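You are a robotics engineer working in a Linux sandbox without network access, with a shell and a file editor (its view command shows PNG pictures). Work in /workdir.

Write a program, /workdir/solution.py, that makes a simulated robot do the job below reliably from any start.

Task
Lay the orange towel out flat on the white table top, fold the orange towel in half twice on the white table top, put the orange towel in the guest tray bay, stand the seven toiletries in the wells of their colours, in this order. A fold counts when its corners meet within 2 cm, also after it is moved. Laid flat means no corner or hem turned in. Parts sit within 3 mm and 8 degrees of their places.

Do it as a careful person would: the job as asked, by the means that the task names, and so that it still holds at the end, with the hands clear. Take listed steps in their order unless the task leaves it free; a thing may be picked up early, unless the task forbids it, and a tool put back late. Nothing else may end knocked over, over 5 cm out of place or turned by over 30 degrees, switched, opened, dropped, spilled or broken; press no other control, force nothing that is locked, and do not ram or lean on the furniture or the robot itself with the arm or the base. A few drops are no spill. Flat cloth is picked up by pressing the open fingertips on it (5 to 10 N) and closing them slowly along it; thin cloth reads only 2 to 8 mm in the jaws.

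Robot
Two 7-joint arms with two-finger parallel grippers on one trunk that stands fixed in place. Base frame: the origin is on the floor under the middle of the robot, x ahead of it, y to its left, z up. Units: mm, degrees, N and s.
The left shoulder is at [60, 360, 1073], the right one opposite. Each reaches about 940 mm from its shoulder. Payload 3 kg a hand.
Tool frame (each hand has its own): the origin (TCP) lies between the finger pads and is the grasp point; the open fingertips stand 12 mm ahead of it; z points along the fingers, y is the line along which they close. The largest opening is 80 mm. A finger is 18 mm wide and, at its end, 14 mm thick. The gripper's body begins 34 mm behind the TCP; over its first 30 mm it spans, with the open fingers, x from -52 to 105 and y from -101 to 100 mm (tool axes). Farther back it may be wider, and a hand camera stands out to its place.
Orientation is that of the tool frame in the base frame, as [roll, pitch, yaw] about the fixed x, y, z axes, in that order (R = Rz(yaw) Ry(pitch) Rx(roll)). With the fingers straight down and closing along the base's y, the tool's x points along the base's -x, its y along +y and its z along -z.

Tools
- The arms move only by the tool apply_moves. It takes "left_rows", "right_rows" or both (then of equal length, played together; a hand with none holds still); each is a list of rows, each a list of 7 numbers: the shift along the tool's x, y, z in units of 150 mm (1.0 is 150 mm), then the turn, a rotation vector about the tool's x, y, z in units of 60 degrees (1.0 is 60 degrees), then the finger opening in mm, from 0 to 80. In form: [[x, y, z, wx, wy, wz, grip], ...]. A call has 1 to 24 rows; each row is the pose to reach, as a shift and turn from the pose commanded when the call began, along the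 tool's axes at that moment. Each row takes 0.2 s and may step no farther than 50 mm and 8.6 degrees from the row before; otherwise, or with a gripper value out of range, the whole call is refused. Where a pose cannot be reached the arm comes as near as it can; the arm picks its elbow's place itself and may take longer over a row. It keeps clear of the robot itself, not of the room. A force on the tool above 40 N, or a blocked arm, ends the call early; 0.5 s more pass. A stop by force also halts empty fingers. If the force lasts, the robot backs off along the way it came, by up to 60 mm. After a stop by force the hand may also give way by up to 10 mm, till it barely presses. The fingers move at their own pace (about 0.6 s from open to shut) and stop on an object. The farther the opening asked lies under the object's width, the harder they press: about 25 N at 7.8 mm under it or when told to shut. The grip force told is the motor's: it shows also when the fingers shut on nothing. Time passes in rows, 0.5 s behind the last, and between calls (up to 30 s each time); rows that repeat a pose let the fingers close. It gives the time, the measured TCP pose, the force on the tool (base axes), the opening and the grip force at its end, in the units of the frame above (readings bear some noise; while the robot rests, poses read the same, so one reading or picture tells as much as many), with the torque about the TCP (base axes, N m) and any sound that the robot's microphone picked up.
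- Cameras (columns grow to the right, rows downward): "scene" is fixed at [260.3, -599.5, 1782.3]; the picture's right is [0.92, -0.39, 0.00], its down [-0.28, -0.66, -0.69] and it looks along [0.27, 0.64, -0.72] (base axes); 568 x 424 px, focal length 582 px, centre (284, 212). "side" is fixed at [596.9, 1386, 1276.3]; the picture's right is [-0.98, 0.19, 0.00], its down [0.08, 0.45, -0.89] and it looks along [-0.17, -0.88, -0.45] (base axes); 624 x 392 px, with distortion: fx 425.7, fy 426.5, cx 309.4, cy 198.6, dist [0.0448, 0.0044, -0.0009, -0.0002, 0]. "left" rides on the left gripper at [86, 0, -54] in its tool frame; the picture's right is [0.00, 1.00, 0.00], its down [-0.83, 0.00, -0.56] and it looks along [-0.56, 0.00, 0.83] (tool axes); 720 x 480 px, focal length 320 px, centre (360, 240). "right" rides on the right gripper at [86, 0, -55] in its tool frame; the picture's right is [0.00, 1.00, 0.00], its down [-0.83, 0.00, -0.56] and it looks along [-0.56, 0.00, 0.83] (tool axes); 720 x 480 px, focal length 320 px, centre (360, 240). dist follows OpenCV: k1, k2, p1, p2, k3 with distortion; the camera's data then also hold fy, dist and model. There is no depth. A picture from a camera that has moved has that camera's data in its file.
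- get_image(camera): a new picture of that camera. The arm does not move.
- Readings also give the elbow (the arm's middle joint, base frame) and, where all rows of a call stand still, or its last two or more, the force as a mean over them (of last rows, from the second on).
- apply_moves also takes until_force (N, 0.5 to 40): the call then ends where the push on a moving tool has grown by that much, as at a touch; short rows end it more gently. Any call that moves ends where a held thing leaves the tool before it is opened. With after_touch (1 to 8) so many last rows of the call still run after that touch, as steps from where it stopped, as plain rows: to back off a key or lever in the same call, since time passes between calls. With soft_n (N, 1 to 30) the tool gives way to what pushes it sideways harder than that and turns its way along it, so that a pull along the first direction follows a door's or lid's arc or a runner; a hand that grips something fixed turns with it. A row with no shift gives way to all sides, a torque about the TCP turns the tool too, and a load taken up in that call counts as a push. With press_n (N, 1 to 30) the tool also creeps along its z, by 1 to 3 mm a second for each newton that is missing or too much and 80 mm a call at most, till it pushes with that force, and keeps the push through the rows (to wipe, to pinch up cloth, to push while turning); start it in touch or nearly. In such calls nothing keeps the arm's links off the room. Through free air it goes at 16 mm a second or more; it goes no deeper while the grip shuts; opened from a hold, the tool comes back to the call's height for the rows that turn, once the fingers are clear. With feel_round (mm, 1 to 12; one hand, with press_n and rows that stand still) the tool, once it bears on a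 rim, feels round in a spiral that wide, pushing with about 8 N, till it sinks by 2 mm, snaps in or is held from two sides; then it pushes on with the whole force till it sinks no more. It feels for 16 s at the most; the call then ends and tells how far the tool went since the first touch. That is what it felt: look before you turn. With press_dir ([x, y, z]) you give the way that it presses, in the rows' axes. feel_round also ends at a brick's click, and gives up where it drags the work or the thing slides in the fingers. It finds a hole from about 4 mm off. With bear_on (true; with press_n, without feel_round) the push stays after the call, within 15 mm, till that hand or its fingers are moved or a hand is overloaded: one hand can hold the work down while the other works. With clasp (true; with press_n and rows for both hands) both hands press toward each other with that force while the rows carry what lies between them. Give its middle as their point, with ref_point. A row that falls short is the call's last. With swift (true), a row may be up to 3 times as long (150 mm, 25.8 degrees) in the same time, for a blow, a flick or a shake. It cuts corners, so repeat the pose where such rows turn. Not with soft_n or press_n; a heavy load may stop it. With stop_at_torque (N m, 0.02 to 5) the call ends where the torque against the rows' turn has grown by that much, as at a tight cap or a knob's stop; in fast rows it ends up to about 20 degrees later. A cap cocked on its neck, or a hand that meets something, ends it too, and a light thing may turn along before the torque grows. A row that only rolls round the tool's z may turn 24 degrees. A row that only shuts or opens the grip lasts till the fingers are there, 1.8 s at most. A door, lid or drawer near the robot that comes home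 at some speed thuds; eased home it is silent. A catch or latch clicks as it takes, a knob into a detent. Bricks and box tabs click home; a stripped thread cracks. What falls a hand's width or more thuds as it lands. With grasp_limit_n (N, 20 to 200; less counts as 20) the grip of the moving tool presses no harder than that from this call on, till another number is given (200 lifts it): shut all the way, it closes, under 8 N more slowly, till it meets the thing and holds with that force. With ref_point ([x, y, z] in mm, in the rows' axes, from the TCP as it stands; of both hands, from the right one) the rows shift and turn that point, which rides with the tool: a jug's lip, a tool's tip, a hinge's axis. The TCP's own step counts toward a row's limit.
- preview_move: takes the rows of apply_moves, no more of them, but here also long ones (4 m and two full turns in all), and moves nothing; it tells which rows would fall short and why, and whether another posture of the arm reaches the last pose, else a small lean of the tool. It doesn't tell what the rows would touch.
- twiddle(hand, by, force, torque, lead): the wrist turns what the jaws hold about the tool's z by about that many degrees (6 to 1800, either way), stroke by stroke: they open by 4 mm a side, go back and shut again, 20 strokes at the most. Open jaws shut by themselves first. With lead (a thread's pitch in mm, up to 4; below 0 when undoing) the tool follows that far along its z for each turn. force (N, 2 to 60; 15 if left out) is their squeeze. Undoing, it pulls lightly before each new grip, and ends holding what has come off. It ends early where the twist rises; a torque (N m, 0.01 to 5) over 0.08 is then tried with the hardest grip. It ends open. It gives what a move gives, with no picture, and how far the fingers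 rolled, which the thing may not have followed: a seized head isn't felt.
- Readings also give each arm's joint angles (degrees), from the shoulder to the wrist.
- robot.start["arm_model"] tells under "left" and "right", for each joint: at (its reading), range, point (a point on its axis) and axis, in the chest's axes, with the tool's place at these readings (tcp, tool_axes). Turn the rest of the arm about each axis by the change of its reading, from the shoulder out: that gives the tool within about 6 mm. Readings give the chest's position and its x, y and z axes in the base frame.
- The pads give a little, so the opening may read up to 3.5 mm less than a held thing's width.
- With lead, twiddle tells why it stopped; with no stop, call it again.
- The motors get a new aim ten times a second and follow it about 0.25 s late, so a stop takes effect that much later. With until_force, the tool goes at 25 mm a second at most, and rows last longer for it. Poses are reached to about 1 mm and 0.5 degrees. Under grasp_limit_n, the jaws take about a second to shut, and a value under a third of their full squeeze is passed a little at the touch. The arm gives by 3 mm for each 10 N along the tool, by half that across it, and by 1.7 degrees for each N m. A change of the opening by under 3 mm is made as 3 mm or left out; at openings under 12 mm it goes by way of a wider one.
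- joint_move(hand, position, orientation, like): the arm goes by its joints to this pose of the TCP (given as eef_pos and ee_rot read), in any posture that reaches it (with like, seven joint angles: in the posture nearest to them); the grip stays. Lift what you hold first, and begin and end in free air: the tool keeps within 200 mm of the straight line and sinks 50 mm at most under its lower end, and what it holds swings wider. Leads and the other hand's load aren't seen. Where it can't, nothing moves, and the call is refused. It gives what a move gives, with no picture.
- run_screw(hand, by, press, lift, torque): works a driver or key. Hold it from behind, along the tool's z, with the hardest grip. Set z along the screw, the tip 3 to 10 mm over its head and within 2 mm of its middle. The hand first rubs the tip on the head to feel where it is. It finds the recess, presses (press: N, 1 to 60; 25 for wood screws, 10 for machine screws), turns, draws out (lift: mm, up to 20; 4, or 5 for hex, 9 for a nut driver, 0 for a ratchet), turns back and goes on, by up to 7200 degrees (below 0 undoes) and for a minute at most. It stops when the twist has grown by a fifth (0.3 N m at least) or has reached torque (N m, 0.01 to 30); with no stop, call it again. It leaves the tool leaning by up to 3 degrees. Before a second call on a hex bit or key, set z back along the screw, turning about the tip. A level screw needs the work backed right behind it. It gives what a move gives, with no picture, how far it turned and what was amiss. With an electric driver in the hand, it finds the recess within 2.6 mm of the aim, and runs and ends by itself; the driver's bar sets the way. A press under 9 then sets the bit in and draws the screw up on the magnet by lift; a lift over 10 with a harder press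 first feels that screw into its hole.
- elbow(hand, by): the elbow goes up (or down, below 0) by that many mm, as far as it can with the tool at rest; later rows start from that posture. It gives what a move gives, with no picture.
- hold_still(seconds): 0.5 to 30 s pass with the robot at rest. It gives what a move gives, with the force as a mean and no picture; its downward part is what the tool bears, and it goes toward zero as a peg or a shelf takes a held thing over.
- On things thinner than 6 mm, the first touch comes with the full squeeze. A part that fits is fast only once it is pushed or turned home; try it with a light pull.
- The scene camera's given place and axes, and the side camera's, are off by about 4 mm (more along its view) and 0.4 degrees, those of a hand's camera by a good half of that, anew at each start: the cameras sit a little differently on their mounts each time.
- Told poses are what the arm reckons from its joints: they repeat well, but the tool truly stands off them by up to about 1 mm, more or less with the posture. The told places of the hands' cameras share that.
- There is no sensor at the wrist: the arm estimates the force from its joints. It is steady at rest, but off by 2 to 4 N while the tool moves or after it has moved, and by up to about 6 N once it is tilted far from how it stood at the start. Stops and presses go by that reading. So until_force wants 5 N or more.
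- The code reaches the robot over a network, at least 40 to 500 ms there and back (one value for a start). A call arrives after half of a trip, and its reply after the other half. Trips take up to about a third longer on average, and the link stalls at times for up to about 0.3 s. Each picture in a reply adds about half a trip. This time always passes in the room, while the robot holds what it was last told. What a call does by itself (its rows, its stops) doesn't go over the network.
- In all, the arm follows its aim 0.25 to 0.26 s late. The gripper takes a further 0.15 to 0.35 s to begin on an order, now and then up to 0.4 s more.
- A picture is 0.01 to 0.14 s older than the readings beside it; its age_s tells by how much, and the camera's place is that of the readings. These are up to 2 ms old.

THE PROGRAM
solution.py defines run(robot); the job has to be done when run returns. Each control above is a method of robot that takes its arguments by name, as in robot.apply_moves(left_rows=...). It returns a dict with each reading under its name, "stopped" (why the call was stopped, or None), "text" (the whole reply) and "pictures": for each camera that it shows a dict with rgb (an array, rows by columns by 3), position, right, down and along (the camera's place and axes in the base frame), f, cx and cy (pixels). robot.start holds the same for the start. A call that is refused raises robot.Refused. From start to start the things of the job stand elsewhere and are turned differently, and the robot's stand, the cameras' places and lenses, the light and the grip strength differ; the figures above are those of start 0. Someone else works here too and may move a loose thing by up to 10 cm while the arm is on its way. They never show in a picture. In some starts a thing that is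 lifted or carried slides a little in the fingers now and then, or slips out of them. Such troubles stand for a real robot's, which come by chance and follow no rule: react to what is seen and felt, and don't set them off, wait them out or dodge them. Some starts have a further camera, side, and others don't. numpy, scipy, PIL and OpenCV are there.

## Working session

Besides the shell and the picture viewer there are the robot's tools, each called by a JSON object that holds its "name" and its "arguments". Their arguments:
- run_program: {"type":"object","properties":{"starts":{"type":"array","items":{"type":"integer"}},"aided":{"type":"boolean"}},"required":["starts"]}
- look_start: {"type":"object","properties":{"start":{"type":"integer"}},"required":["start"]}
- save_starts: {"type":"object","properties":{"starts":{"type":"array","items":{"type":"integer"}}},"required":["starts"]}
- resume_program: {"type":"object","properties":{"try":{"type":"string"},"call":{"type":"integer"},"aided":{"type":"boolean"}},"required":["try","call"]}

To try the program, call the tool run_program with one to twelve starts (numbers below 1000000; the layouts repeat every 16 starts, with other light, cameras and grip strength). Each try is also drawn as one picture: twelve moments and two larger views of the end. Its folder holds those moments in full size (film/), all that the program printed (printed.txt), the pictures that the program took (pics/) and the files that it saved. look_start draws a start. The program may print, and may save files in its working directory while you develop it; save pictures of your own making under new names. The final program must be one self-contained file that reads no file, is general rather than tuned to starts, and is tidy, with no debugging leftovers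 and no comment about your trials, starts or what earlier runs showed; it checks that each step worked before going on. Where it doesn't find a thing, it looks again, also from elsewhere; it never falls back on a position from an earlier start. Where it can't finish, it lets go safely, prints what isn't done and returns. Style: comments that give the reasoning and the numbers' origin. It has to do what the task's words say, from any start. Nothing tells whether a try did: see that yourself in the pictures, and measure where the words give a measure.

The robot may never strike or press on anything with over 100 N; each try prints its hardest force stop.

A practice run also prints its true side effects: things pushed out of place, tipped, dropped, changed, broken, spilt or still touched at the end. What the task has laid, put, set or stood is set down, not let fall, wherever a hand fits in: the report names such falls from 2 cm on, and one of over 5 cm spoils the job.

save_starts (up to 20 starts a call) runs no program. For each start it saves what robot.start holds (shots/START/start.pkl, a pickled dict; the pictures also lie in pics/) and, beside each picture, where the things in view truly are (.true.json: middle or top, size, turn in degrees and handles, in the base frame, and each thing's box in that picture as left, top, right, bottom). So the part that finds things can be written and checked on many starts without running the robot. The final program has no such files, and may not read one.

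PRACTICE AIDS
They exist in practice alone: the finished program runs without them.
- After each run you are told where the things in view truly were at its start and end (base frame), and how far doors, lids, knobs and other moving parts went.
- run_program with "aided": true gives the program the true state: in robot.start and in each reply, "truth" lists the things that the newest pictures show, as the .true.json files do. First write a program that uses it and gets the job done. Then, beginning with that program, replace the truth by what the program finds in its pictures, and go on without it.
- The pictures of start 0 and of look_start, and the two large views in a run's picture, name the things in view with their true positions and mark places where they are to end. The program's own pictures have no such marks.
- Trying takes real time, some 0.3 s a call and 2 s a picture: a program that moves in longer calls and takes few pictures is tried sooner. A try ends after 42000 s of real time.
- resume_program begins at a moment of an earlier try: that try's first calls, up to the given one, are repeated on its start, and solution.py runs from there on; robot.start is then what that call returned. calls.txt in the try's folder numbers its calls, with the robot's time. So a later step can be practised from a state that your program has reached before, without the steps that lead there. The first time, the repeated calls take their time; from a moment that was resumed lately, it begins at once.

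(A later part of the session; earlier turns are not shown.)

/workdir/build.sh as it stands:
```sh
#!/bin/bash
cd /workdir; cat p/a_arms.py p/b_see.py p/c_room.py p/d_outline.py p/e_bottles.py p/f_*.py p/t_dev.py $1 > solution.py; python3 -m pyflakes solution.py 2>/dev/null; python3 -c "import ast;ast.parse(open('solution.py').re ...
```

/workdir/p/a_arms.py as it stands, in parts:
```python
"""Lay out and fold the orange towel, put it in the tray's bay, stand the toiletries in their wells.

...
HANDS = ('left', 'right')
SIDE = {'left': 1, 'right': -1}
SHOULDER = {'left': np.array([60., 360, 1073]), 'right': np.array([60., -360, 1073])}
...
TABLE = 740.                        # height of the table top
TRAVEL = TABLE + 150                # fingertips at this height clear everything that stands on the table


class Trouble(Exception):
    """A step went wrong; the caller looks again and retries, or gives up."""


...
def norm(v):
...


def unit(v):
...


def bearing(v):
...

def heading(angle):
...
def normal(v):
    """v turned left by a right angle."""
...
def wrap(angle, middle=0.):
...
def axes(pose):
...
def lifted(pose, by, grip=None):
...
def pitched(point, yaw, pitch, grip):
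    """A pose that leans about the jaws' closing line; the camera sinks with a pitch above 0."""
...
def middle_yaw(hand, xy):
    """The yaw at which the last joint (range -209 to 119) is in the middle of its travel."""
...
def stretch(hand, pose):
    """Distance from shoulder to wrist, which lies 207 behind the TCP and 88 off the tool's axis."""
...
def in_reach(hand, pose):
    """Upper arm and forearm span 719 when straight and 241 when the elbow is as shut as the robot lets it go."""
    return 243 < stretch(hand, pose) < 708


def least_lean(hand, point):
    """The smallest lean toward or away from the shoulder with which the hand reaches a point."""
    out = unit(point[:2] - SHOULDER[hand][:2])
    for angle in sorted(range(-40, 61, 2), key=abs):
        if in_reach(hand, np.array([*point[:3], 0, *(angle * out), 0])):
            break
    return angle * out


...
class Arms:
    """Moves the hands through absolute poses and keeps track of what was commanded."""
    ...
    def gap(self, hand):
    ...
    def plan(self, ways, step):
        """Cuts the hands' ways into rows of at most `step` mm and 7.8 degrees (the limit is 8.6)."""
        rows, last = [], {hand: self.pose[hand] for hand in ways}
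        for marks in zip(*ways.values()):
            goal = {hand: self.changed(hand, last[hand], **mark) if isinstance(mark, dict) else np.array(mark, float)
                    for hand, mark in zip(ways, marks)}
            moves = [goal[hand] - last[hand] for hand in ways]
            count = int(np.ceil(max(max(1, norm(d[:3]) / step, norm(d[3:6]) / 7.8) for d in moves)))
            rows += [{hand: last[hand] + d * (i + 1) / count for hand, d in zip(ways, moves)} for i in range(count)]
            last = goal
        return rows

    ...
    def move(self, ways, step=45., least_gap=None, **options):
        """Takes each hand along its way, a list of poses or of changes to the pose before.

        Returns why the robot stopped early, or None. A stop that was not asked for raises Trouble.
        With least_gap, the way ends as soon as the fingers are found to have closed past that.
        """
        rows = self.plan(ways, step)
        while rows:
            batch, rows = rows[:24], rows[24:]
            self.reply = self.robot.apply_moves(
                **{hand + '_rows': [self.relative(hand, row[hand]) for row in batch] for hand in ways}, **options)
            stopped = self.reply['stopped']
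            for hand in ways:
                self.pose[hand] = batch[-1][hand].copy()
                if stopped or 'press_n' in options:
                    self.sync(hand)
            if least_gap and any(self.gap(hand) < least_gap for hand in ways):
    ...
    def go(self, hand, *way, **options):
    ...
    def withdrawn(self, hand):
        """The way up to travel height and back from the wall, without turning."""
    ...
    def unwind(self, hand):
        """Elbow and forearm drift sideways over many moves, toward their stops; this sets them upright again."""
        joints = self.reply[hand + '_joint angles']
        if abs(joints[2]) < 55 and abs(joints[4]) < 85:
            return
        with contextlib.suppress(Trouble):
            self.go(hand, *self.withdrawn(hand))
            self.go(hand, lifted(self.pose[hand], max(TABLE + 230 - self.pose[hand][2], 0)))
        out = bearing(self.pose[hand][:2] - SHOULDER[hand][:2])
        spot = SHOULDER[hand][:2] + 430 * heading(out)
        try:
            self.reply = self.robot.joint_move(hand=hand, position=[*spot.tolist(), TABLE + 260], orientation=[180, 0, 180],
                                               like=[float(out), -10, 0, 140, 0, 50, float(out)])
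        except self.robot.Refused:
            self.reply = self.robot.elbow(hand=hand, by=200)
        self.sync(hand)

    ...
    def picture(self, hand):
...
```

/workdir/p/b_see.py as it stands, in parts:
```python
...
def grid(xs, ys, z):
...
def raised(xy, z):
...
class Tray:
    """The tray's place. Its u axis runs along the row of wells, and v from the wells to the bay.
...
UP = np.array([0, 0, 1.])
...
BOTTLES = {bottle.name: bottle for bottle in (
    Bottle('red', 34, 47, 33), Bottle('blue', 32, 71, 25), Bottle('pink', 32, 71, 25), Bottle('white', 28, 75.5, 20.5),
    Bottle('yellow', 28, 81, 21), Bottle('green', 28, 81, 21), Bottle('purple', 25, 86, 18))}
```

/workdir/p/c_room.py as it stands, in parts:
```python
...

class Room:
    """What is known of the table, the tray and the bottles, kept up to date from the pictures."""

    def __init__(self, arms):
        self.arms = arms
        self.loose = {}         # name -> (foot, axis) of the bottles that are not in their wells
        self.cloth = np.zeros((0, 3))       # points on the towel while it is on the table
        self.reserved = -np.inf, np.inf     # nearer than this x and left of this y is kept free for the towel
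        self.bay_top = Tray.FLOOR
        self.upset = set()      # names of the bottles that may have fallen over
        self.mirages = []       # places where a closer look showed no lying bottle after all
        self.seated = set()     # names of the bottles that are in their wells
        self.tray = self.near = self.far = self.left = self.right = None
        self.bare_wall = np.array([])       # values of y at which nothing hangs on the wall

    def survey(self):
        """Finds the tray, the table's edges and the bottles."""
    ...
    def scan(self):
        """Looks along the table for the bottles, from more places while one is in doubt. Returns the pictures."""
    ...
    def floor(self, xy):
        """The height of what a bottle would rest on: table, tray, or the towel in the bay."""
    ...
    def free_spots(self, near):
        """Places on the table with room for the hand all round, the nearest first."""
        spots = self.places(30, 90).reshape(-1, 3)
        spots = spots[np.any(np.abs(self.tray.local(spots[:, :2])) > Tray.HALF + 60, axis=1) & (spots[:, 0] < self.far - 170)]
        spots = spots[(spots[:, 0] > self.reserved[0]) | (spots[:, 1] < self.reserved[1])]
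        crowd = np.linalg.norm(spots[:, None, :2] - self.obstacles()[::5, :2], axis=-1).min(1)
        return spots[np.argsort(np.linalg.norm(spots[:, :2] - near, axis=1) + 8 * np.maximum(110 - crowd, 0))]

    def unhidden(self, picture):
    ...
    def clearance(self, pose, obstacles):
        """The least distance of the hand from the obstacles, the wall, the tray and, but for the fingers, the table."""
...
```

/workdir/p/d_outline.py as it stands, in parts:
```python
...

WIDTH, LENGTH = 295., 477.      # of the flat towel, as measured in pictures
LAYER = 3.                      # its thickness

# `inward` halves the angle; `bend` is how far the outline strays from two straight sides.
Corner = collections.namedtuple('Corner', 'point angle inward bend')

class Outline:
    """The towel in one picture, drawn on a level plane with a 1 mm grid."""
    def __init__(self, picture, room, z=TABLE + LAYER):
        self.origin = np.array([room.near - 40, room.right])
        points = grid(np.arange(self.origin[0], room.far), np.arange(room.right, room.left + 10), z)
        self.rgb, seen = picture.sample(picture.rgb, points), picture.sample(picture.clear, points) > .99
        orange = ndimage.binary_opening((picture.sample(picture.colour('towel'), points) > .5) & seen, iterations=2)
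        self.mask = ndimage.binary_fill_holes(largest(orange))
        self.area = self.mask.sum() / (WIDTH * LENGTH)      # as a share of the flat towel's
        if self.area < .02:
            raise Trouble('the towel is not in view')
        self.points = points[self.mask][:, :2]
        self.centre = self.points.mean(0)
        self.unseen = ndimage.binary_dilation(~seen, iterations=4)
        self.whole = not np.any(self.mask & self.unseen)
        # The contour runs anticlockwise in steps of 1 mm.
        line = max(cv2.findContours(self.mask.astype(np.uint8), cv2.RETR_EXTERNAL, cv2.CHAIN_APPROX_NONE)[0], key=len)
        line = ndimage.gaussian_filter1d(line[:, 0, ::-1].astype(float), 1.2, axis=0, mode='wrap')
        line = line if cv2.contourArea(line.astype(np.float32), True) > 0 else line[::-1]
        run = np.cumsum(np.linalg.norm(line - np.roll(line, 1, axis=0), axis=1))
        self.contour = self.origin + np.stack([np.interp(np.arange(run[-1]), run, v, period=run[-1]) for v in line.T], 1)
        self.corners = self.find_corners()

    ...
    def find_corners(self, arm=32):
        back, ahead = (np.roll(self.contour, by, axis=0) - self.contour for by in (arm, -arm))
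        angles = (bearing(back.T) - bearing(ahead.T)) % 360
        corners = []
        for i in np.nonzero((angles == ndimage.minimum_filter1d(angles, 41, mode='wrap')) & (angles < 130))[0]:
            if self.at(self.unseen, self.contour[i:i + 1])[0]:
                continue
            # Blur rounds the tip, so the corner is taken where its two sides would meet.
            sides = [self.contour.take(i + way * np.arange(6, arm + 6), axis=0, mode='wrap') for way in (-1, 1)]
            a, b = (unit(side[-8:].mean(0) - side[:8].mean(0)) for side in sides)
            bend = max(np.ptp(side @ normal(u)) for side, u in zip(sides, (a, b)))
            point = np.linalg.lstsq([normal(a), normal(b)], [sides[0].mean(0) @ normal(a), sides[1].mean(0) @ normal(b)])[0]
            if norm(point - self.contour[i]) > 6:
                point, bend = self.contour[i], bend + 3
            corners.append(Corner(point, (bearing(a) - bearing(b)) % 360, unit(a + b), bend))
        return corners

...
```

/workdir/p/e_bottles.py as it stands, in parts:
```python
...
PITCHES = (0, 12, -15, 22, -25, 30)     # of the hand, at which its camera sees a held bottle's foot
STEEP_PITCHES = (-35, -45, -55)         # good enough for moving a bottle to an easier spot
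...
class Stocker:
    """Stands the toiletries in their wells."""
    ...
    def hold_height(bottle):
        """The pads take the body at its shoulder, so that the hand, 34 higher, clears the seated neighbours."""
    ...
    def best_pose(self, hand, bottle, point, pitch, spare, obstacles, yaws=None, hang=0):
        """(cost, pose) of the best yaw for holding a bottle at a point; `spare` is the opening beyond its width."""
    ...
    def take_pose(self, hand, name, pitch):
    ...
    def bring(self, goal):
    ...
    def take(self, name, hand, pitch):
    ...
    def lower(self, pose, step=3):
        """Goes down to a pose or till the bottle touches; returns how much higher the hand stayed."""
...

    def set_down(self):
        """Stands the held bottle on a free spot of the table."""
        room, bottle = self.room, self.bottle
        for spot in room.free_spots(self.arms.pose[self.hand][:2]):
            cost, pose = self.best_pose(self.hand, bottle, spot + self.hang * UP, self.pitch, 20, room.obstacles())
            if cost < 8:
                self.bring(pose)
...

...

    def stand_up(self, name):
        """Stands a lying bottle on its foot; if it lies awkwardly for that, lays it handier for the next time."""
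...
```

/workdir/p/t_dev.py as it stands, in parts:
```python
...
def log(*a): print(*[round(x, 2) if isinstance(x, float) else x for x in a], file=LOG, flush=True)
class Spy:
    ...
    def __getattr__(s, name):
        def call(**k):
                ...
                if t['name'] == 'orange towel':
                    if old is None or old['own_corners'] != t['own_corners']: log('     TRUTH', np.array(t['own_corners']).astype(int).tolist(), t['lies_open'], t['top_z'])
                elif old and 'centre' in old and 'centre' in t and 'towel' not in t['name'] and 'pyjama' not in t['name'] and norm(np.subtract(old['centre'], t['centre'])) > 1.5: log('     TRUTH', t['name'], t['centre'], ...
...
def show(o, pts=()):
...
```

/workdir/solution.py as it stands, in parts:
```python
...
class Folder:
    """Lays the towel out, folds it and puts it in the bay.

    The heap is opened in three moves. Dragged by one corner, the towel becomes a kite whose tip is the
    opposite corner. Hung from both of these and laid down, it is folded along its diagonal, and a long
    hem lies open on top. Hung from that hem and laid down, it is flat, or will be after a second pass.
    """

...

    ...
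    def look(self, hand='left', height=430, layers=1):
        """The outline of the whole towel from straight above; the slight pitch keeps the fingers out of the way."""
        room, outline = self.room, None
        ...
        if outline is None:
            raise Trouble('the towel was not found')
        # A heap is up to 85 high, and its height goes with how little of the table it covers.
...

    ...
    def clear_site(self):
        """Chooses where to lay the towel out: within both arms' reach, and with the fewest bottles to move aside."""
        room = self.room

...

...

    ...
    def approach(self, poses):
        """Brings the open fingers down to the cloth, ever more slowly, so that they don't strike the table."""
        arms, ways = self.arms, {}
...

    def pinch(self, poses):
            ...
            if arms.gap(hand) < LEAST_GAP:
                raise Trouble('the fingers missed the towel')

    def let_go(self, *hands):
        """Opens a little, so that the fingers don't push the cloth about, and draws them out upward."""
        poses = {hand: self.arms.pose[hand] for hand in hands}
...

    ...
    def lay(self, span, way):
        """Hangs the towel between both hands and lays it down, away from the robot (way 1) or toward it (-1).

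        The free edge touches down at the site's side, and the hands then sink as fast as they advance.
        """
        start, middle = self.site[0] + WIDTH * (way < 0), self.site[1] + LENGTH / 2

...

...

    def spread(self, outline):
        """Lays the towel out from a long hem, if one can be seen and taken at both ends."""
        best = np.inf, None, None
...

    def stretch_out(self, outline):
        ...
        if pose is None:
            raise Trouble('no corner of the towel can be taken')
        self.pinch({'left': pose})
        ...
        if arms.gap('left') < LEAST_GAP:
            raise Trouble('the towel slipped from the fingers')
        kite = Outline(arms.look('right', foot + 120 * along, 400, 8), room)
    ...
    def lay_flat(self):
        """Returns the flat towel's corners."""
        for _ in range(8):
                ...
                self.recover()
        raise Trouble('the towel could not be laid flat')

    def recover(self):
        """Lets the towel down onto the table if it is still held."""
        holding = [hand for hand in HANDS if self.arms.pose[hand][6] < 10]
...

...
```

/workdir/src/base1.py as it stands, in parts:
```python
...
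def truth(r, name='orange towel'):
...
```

```bash
cd /workdir && python3 - <<'E'
s=open('p/a_arms.py').read()
s=s.replace('''    """Upper arm and forearm span 719 when straight and 241 when the elbow is as shut as the robot lets it go."""
    return 243 < stretch(hand, pose) < 708
''','''    """Upper arm and forearm span 719 when straight and 241 when the elbow is as shut as the robot lets it go.

    The space just in front of the other shoulder belongs to the other arm.
    """
    return 243 < stretch(hand, pose) < 708 and (pose[0] > 300 or pose[1] * SIDE[hand] > -300)
''')
s=s.replace('''        if in_reach(hand, np.array([*point[:3], 0, *(angle * out), 0])):
            break
    return angle * out
''','''        if 246 < stretch(hand, np.array([*point[:3], 0, *(angle * out), 0])) < 705:
            break
    return angle * out


def round_shoulder(hand, pose):
    """The pose, moved outward if the elbow would have to shut too far for it."""
    pose = pose.copy()
    while stretch(hand, pose) < 243:
        pose[:2] += 2 * unit(pose[:2] - SHOULDER[hand][:2])
    return pose
''')
s=s.replace('''        rows = self.plan(ways, step)
        while rows:''','''        rows = self.plan(ways, step)
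        rows = self.plan({hand: [round_shoulder(hand, row[hand]) for row in rows] for hand in ways}, step + 2)
        while rows:''')
s=s.replace('''        out = bearing(self.pose[hand][:2] - SHOULDER[hand][:2])
''','''        out = np.clip(bearing(self.pose[hand][:2] - SHOULDER[hand][:2]), -45, 45)
''')
s=s.replace("max(1, norm(d[:3]) / step, norm(d[3:6]) / 7.8) for d in moves)))","max(1, norm(d[:3]) / step, norm(d[3:6]) / 7.8) for d in moves) - 1e-6))")
open('p/a_arms.py','w').write(s)

s=open('p/c_room.py').read()
s=s.replace('''        self.reserved = -np.inf, np.inf     # nearer than this x and left of this y is kept free for the towel
''','''        self.site = None        # the near right corner of the place kept free for laying out the towel
''')
s=s.replace('''(spots[:, 0] < self.far - 170)]
        spots = spots[(spots[:, 0] > self.reserved[0]) | (spots[:, 1] < self.reserved[1])]
''','''(spots[:, 0] < self.far - 120)]
        if self.site is not None:
            spots = spots[~crowds(spots[:, :2] - self.site, 20)]
''')
s=s.replace("np.linalg.norm(spots[:, :2] - near, axis=1) + 8 * np.maximum(110 - crowd, 0))","np.linalg.norm(spots[:, :2] - near, axis=1) + 8 * np.maximum(110 - crowd, 0)\n                                + 3 * np.maximum(spots[:, 0] - self.far + 170, 0))")
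s=s.replace('''class Room:''','''def crowds(offset, margin=0):
    """Whether a bottle, this far from the flat towel's near right corner, is in the way of the cloth or of a hand."""
    x, y = offset.T
    return (x < WIDTH + 60 + margin) & (y > -140 - margin) | (x < WIDTH + 135 + margin) & (y > -60 - margin)


class Room:''')
open('p/c_room.py','w').write(s)

s=open('p/e_bottles.py').read()
a=s.index('    def set_down(self):'); b=s.index('    def stand_up(self')
s=s[:a]+'''    def free_pose(self, hand, name, pitch, hang, near, most=8):
        """A pose, costing `most` at most, that stands a bottle on a free spot of the table; or None."""
        for spot in self.room.free_spots(near):
            cost, pose = self.best_pose(hand, BOTTLES[name], spot + hang * UP, pitch, 20, self.room.obstacles(name))
            if cost < most:
                return pose
        return None

    def set_down(self):
        """Stands the held bottle on a free spot of the table."""
        name, here = self.bottle.name, self.arms.pose[self.hand][:2]
        for most in (8, 30):
            pose = self.free_pose(self.hand, name, self.pitch, self.hang, here, most)
            if pose is not None:
                self.bring(pose)
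                break
        else:
            pose = lifted(self.arms.pose[self.hand], self.room.floor(here) + self.hang - self.arms.pose[self.hand][2])
        self.lower(lifted(pose, -26))
        self.let_go()
        self.room.loose[name] = raised(pose[:2], self.room.floor(pose[:2])), UP

    def shift(self, names):
        """Moves one of these standing bottles to a free spot; returns its name."""
        for most, pitch, name, hand in itertools.product((8, 30), PITCHES + STEEP_PITCHES, names, HANDS):
            foot, hang = self.room.loose[name][0], self.hold_height(BOTTLES[name])
            if self.take_pose(hand, name, pitch)[0] < 25 and self.free_pose(hand, name, pitch, hang, foot[:2], most) is not None:
                self.take(name, hand, pitch)
                self.set_down()
                return name
        raise Trouble('no bottle can be moved aside')

'''+s[b:]
open('p/e_bottles.py','w').write(s)

s=open('p/d_outline.py').read()
s=s.replace('''# `inward` halves the angle; `bend` is how far the outline strays from two straight sides.
Corner = collections.namedtuple('Corner', 'point angle inward bend')''','''# `sides` point along the outline and `inward` between them; `bend` is how far the outline strays from the sides.
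Corner = collections.namedtuple('Corner', 'point angle sides inward bend')''')
s=s.replace("Corner(point, (bearing(a) - bearing(b)) % 360, unit(a + b), bend)","Corner(point, (bearing(a) - bearing(b)) % 360, (a, b), unit(a + b), bend)")
s=s.replace("self.corners = self.find_corners()","self.corners = [corner for corner in self.find_corners() if corner.point[0] > room.near and corner.point[1] < room.left]")
s=s.replace('''WIDTH, LENGTH = 295., 477.      # of the flat towel, as measured in pictures
LAYER = 3.                      # its thickness

''','')
open('p/d_outline.py','w').write(s)
s=open('p/a_arms.py').read()
s=s.replace('''

class Trouble''','''
WIDTH, LENGTH, LAYER = 295., 477., 3.   # the flat towel's size, as measured in pictures, and its thickness


class Trouble''',1).replace("stands on the table\n\nWIDTH","stands on the table\nWIDTH")
open('p/a_arms.py','w').write(s)
E
cat > p/f_towel.py <<'E'

# ---------------------------------------------------------------- laying out and folding the towel

TIP = 12.           # the fingertips stand this far ahead of the TCP
LEAST_GAP = 2.3     # one layer reads about 4 between the fingers; under this they hold nothing
CHEAPEST = operator.itemgetter(0)


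class Folder:
    """Lays the towel out, folds it and puts it in the bay.

    The heap is opened step by step. Dragged by one corner, the towel becomes a kite, which shows the
    opposite corner or a long hem. Hung from its diagonal and laid down, it always has a long hem on
    top. Hung from a long hem and laid down, it is flat, or will be after a second pass.
    """

    def __init__(self, room, stocker):
        self.room, self.arms, self.stocker = room, room.arms, stocker
        self.centre = np.array([room.near + 210, room.tray.outline()[:, 1].max() + 310])     # where to look for it
        self.used = []          # places where a pinch failed, or where the fingers last let go

    # ---- looking

    def look(self, hand='left', height=430, layers=1):
        """The outline of the whole towel from straight above; the slight pitch keeps the fingers out of the way."""
        room, outline = self.room, None
        for shift in ((0, 0), (0, 0), (0, 0), (0, -250), (150, 250), (0, -600)):
            spot = self.centre + (0 if outline else np.array(shift))
            hand = hand if spot[1] > -120 else 'right'
            with contextlib.suppress(Trouble):
                outline = Outline(self.arms.look(hand, spot, height, 8), room, TABLE + LAYER * layers)
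                self.centre, height = outline.centre, min(height + 50, 520)
                if outline.whole and norm(outline.centre - spot) < 110:
                    break
        if outline is None:
            raise Trouble('the towel was not found')
        # A heap is up to 85 high, and its height goes with how little of the table it covers.
        room.cloth = raised(outline.points[::401], TABLE + np.clip(24 / (outline.area * layers), 20, 85))
        show(outline)
        return outline

    def find_corner(self, hand, expected, layers=1):
        """Where a corner is now, seen by a hand that holds the towel; a pinch drags the cloth by up to 20."""
        outline = Outline(self.arms.picture(hand), self.room, TABLE + LAYER * layers)
        show(outline, [expected])
        found = min((corner.point for corner in outline.corners if abs(corner.angle - 90) < 25),
                    key=lambda point: norm(point - expected), default=expected)
        log('   corner', expected, found - expected)
        return found if norm(found - expected) < 30 else expected

    @staticmethod
    def rectangle(outline, width, length, slack, skew):
        """The outline's corners, anticlockwise from the near right one, if it is a rectangle of this size."""
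        points = np.array([corner.point for corner in outline.corners if abs(corner.angle - 90) < skew and corner.bend < skew / 4])
        if len(points) != 4:
            return None
        points = np.roll(points, -np.argmin(points.sum(1)), axis=0)
        sides = np.linalg.norm(np.roll(points, -1, axis=0) - points, axis=1)
        log('   sides', sides, 'area', outline.area)
        spare = outline.area * WIDTH * LENGTH - width * length
        return points if np.abs(sides - [width, length] * 2).max() < slack and abs(spare) < slack * length else None

    # ---- the place of work

    def clear_site(self):
        """Chooses where to lay the towel out: within both arms' reach, and with the fewest bottles to move aside."""
        room = self.room

        def in_the_way(site):
            return [name for name, (foot, _) in room.loose.items() if crowds(foot[:2] - site)]

        def cost(site):
            far_right = stretch('right', pitched([*site + [WIDTH - 12, 22], TABLE + 15], 90, 0, 0))
            near_left = stretch('left', pitched([*site + [12, LENGTH - 22], TABLE + 15], -90, 0, 0))
            return (max(far_right - 695, 0) + max(262 - near_left, 0) + 30 * len(in_the_way(site))
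                    + norm(site - [room.near + 65, room.left - 85 - LENGTH]) / 20)

        room.site = min(grid(room.near + np.arange(35, 200, 10), np.arange(
            room.tray.outline()[:, 1].max() + 35, room.left - 35 - LENGTH, 10), 0)[..., :2].reshape(-1, 2), key=cost)
        log('site', room.site, in_the_way(room.site))
        for _ in range(6):
            if not in_the_way(room.site):
                return
            try:
                self.stocker.shift(in_the_way(room.site))
            except Trouble as trouble:
                log('TROUBLE', trouble)
                self.stocker.recover()
                room.scan()

    # ---- pinching

    def pinch_pose(self, hand, corner, hem, inward, turns=(0,), inset=22, opening=50, layers=1):
        """(cost, pose) for a pinch across the hem that runs from a corner, or turned by one of `turns`.

        One finger lands on the cloth and the other just outside it, where it pushes the hem up. This is
        surer than a pinch on the cloth alone, over which the fingers may slide.
        """
        room, best = self.room, (np.inf, None)
        across = normal(hem) * np.sign(normal(hem) @ inward)
        point, obstacles = corner + inset * hem + (opening / 2 - 13) * across, room.obstacles(cloth=False)
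        if point[0] < room.near + 18 or point[1] > room.left - 18:
            return best
        for turn, pitch, roll in itertools.product(turns, (0, -10, 8, -20, -30, -40), (0, 4, -4)):
            cost = abs(wrap(2 * turn)) / 16 + abs(turn) / 60 + abs(pitch) / 8 + abs(roll) / 2
            yaw = wrap(bearing(hem) + turn * np.sign(normal(hem) @ inward), middle_yaw(hand, point))
            if cost >= best[0] or abs(yaw - middle_yaw(hand, point)) > 145:
                continue
            pose = pitched([*point, TABLE + .5 + LAYER * layers], yaw, pitch, opening)
            pose[4:6] += roll * normal(heading(yaw))
            pose[:3] -= TIP * axes(pose)[:, 2] - 9 * abs(np.sin(np.radians(pitch))) * UP    # 9: half a finger's width
            if all(in_reach(hand, lifted(pose, by)) for by in (0, 70)):
                space = room.clearance(pose, obstacles)
                if space > 5:
                    best = min(best, (cost + max(20 - space, 0) / 4, pose), key=CHEAPEST)
        return best

    def corner_pinch(self, hand, corner, turns):
        return min((self.pinch_pose(hand, corner.point, hem, corner.inward, turns) for hem in corner.sides), key=CHEAPEST)

    def approach(self, poses):
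        """Brings the open fingers down to the cloth, ever more slowly, so that they don't strike the table."""
        arms, ways = self.arms, {}
        for hand, pose in poses.items():
            arms.unwind(hand)
            over = lifted(pose, TRAVEL - pose[2])
            over[4:6] = over[4:6] if in_reach(hand, over) else least_lean(hand, over)
            ways[hand] = arms.withdrawn(hand) + [over] + [lifted(pose, by) for by in (70, 35, 15, 7, 3, 1)]
        arms.move(ways)

    def pinch(self, poses):
        """Presses the fingertips on the cloth and closes them slowly along it, one hand after the other."""
        arms = self.arms
        self.used += [pose[:2] for pose in poses.values()]
        self.approach(poses)
        for hand, pose in poses.items():
            arms.go(hand, *[dict(grip=grip) for grip in (pose[6], *np.linspace(pose[6], 13, 5), 0, 0)], press_n=7)
            if arms.gap(hand) < LEAST_GAP:
                raise Trouble('the fingers missed the towel')

    def let_go(self, *hands, opening=25):
        """Opens a little, so that the fingers don't push the cloth about, and draws them out upward."""
        poses = {hand: self.arms.pose[hand] for hand in hands}
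        self.used = [pose[:2] for pose in poses.values()]
        self.arms.move({hand: [lifted(pose, by, opening) for by in (0, 25, 85)] for hand, pose in poses.items()})

    def worn(self, point):
        return any(norm(point - place) < 60 for place in self.used)

    def recover(self):
        """Lets the towel down onto the table if it is still held."""
        arms, used = self.arms, self.used
        holding = [hand for hand in HANDS if arms.pose[hand][6] < 10]
        if holding:
            with contextlib.suppress(Trouble):
                arms.move({hand: [dict(xy=np.minimum(arms.pose[hand][:2], [np.inf, self.room.left - 70]),
                                       z=min(arms.pose[hand][2], TABLE + 45))] for hand in holding}, 30)
            self.let_go(*holding)
            self.used += used

    # ---- laying out

    def lay(self, span, way):
        """Hangs the towel between both hands and lays it down, away from the robot (way 1) or toward it (-1).

        The free edge touches down at the site's side, and the hands then sink as fast as they advance.
        """
        site = self.room.site
        start, middle = site[0] + WIDTH * (way < 0), min(site[1] + LENGTH / 2, self.room.left - span / 2 - 65)

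        def sweep(marks, step):
            self.arms.move({hand: [dict(xy=(start + way * x, middle + SIDE[hand] * span / 2), z=TABLE + z, yaw=-90 * SIDE[hand])
                                   for x, z in marks] for hand in HANDS}, step)

        self.arms.move({hand: [dict(z=TABLE + 60)] for hand in HANDS})
        sweep([(120, 190), (-10, 320), (-40, 305)], 45)
        sweep([(-35, 282), (10, 255), (245, 50), (270, 35)], 30)
        self.let_go(*HANDS)
        self.centre = site + [WIDTH / 2, LENGTH / 2]

    def spread(self, outline):
        """Lays the towel out from a long hem, if one can be seen and taken at both ends."""
        best = np.inf, None, None
        for left, right in itertools.permutations(outline.corners, 2):
            length, along = norm(left.point - right.point), unit(left.point - right.point)
            if not 425 < length < 515 or along[1] < .3:
                continue
            edge, inward, poses = outline.edge(right.point, left.point), left.inward + right.inward, {}
            cost = 40 * (1 - edge) + abs(length - LENGTH) / 8
            for hand, corner in zip(HANDS, (left, right)):
                effort, poses[hand] = self.pinch_pose(hand, corner.point, -SIDE[hand] * along, inward, (0, -10, 15, 30, 45, 65, 90))
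                cost += effort + corner.bend + abs(corner.angle - 90) / 10 + 5 * self.worn(corner.point)
            log('   pair', left.point, right.point, 'edge', edge, 'cost', cost)
            if edge > .8 and cost < best[0]:
                best = cost, poses, np.sign(normal(along) @ inward)     # laid the way it lay, the hem falls flat
        _, poses, way = best
        if poses:
            self.pinch(poses)
            self.lay(min(LENGTH - 47, norm((poses['left'] - poses['right'])[:2]) + 25), way)
        return bool(poses)

    def drag_out(self, outline):
        """Lifts the towel by the corner that stands out most, and drags it along the table into a kite."""
        arms, room = self.arms, self.room
        options = [(np.inf, None)]
        for corner in outline.corners:
            effort, pose = self.corner_pinch('left', corner, (0, 20, 45, 180))
            options.append((4 * effort + 2 * corner.bend + 40 * self.worn(corner.point) - norm(corner.point - outline.centre), pose))
        pose = min(options, key=CHEAPEST)[1]
        if pose is None:
            raise Trouble('no corner of the towel can be taken')
        self.pinch({'left': pose})
        # The diagonal is 560 long, so at 560 over the table the tip just hangs clear.
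        foot = np.array([room.site[0] + 130, max(room.site[1] - 70, room.tray.outline()[:, 1].max() + 75)])
        head = np.array([room.site[0] + 190, min(foot[1] + 560, room.left - 15)])
        along = unit(head - foot)
        arms.go('left', dict(z=TABLE + 150), dict(xy=foot + 170 * along, z=TABLE + 560, yaw=-90), *[dict(xy=foot)] * 5)
        arms.go('left', dict(xy=foot + 90 * along, z=TABLE + 500), dict(xy=head - 30 * along, z=TABLE + 50), dict(xy=head, z=TABLE + 38))
        if arms.gap('left') < LEAST_GAP:
            raise Trouble('the towel slipped from the fingers')
        self.centre = (foot + head) / 2
        return Outline(arms.look('right', foot + 190 * along, 420, 8), room)

    def open_kite(self, kite):
        """The right hand takes the far end of a long hem or of the diagonal, and both lay the towel down again."""
        head, options = self.arms.pose['left'][:2], [(np.inf, None)]
        show(kite)
        for corner in kite.corners:
            length, along = norm(head - corner.point), unit(head - corner.point)
            if length < 410:
                continue
            is_hem = length < 485 and max(side @ along for side in corner.sides) > .95 and kite.edge(corner.point, head) > .8
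            if is_hem:
                cost, pose = self.pinch_pose('right', corner.point, along, corner.inward, (0, -10, 15, 30, 45, 65, 90))
                span, way = LENGTH - 47, np.sign(normal(along) @ corner.inward)
            else:
                cost, pose = self.corner_pinch('right', corner, (0, 20, 45))
                cost, span, way = cost + 6 + max(520 - length, 0) / 8, 490, -1
            cost += corner.bend + abs(corner.angle - 90) / 5
            log('   kite', corner.point, length, is_hem, cost)
            options.append((cost, pose, min(span, length + 5), way))
        _, pose, *how = min(options, key=CHEAPEST)
        if pose is None:
            raise Trouble('the kite shows no second corner')
        self.pinch({'right': pose})
        self.lay(*how)

    def lay_flat(self):
        """Returns the flat towel's corners."""
        for attempt in range(16):
            try:
                outline = self.look()
                corners = self.rectangle(outline, WIDTH, LENGTH, 12, 13 + attempt / 2)
                if corners is not None:
                    log('FLAT', SPY[0].truth.get('orange towel', {}).get('lies_open'))
                    return corners
                if not self.spread(outline):
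                    self.open_kite(self.drag_out(outline))
            except Trouble as trouble:
                log('TROUBLE', trouble)
                self.recover()
        raise Trouble('the towel could not be laid flat')

    # ---- folding

    def fold_lengthwise(self, corners):
        """Both hands take the near corners over to the far ones. Returns the strip's corners."""
        arms = self.arms
        along = unit(corners[2] + corners[3] - corners[0] - corners[1])
        across = -normal(along)
        poses = {hand: self.pinch_pose(hand, corner, -SIDE[hand] * along, across)[1] for hand, corner in zip(HANDS, corners[[3, 0]])}
        if any(pose is None for pose in poses.values()):
            raise Trouble('the near corners are out of reach')
        self.pinch(poses)
        goals = {hand: corner - 19 * across for hand, corner in zip(HANDS, corners[[2, 1]])}

        def sweep(marks, step):
            arms.move({hand: [dict(xy=goal - short * across - 20 * SIDE[hand] * along, z=TABLE + z, yaw=poses[hand][3])
                              for short, z in marks] for hand, goal in goals.items()}, step)

        # The arc stays within the half width, so that the lying half is not pulled along.
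        sweep([(270, 45), (200, 110), (140, 130), (140, 130)], 30)
        goals = {hand: self.find_corner(hand, goal) for hand, goal in goals.items()}
        sweep([(80, 95), (35, 50), (25, 38)], 25)       # the fingers hold the cloth 25 from its hem
        self.let_go(*HANDS)
        self.centre = np.mean(list(goals.values()), axis=0) - WIDTH / 4 * across
        return self.rectangle(self.look(height=380, layers=2), WIDTH / 2, LENGTH, 12, 25)

    def fold_across(self, corners):
        """The left hand takes the strip's left end over to its right end. Returns the packet's corners."""
        arms = self.arms
        along = unit(corners[2] + corners[3] - corners[0] - corners[1])
        pose = self.pinch_pose('left', corners[2:].mean(0), -normal(along), -along, (0, 180), 0, 56, 2)[1]
        if pose is None:
            raise Trouble('the end of the towel is out of reach')
        self.pinch({'left': pose})
        ends = corners[:2] + 20 * along

        def sweep(marks, step):
            arms.go('left', *[dict(xy=ends.mean(0) + short * along, z=TABLE + z, yaw=pose[3]) for short, z in marks], step=step)

        sweep([(425, 50), (315, 150), (220, 190), (165, 160), (165, 160)], 30)
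        # The open corner is the one that has to be met; the folded side only tells the direction.
        ends = ends + self.find_corner('left', ends[1], 2) - ends[1]
        sweep([(110, 120), (35, 60), (25 + SHORT, 48)], 25)
        self.let_go('left', opening=30)
        self.centre = ends.mean(0) + LENGTH / 4 * along
        return self.rectangle(self.look('right', 300, 4), WIDTH / 2, LENGTH / 2, 16, 30)

    # ---- the bay

    @staticmethod
    def astride(tip, inward, yaw, opening):
        """The pose that has one fingertip at `tip`, on top of the packet, and the other on the ground beside it."""
        lean = np.degrees(np.arcsin(11.5 / (max(opening, 36) + 14)))
        c, s = heading(lean)
        return np.array([*(tip[:2] - (TIP * s + opening / 2 * c) * inward), tip[2] + TIP * c - opening / 2 * s, yaw,
                         *(lean * inward), opening])

    def carry(self, corners):
        """Takes the packet by its open end, which keeps its corners together, and lays it in the bay."""
        arms, room = self.arms, self.room
        inward = unit(corners[2] + corners[3] - corners[0] - corners[1])
        tip, yaw = raised(corners[:2].mean(0) + BITE * inward, TABLE + 8), bearing(inward) - 90
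        # The inner finger stays where it is, so that the layers are not rubbed apart; the outer one pushes them up.
        self.approach({'right': lifted(self.astride(tip, inward, yaw, 70), 6)})
        arms.go('right', *[lifted(self.astride(tip, inward, yaw, 70), by) for by in (5, 3, 0)],
                *[self.astride(tip, inward, yaw, opening) for opening in np.arange(66, 21, -4)])
        shut = lifted(self.astride(tip, inward, yaw, 18), 0, 0)
        arms.go('right', shut, shut, shut)
        arms.picture('right')
        here = shut[:2]
        arms.go('right', dict(xy=here + 10 * inward, z=TABLE + 60, lean=15 * inward),
                dict(xy=here + 50 * inward, z=TABLE + 140, lean=10 * inward), dict(xy=here + 90 * inward, z=TABLE + 260), step=30)
        arms.picture('right')
        out = heading(room.tray.angle) * np.sign(heading(room.tray.angle)[0])
        bay, yaw = room.tray.point(Tray.BAY) - 8 * out, bearing(out) + 90
        tip = raised(bay + (112 - BITE) * out, Tray.FLOOR + 22)
        arms.go('right', dict(xy=bay - 100 * out, z=TABLE + 280, yaw=yaw), step=30)
        arms.picture('right')
        arms.go('right', *[dict(xy=bay + x * out, z=TABLE + z) for x, z in ((-135, 225), (-100, 185), (25, 70))],
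                lifted(self.astride(tip, -out, yaw, 13), 0, 0), step=20)
        arms.picture('right')
        arms.go('right', *[self.astride(tip, -out, yaw, opening) for opening in np.linspace(20, 68, 6)])
        self.let_go('right', opening=68)
        self.centre = bay
        return self.rectangle(self.look('right', 300, 6), LENGTH / 2, WIDTH / 2, 16, 30)


SHORT, BITE = 0, 54
E
cat > p/t_towel.py <<'E'
def spread_of(tag):
    K = np.array(SPY[0].truth['orange towel']['own_corners'], float)
    d = np.linalg.norm(K[:, None] - K[None], axis=-1)
    msg = (tag, SPY[0].n, round(SPY[0].r_time()), np.sort(d[np.triu_indices(4, 1)]).round().astype(int).tolist() if tag != 'flat' else SPY[0].truth['orange towel']['lies_open'])
    log('RESULT', *msg); print(*msg, end='; ')
def run(robot):
    SPY[0] = Spy(robot); arms = Arms(SPY[0]); room = Room(arms); SPY[0].r_time = lambda: arms.reply['time']
    try:
        room.survey()
        folder = Folder(room, Stocker(room))
        folder.look(); folder.clear_site()
        corners = folder.lay_flat(); spread_of('flat')
        corners = folder.fold_lengthwise(corners); spread_of('fold1')
        corners = folder.fold_across(corners); spread_of('fold2')
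        corners = folder.carry(corners); spread_of('bay')
    except Exception as e:
        log(traceback.format_exc()); print('FAIL', repr(e))
E
sed -i 's/for attempt in range(16):/for attempt in range(9):/' p/f_towel.py
./build.sh p/t_towel.py
```

```text
(no output)
```

```bash
cd /workdir && python3 - <<'E'
s=open('p/f_towel.py').read()
s=s.replace('''        arms.go('right', dict(xy=bay - 100 * out, z=TABLE + 280, yaw=yaw), step=30)
''','''        # The way leads along the table's near side, where no bottles stand.
        arms.go('right', dict(xy=(bay[0] - 100, here[1]), z=TABLE + 270, yaw=yaw), dict(xy=bay - 100 * out), step=30)
''')
open('p/f_towel.py','w').write(s)
E
./build.sh p/t_towel.py
```

```text
(no output)
```

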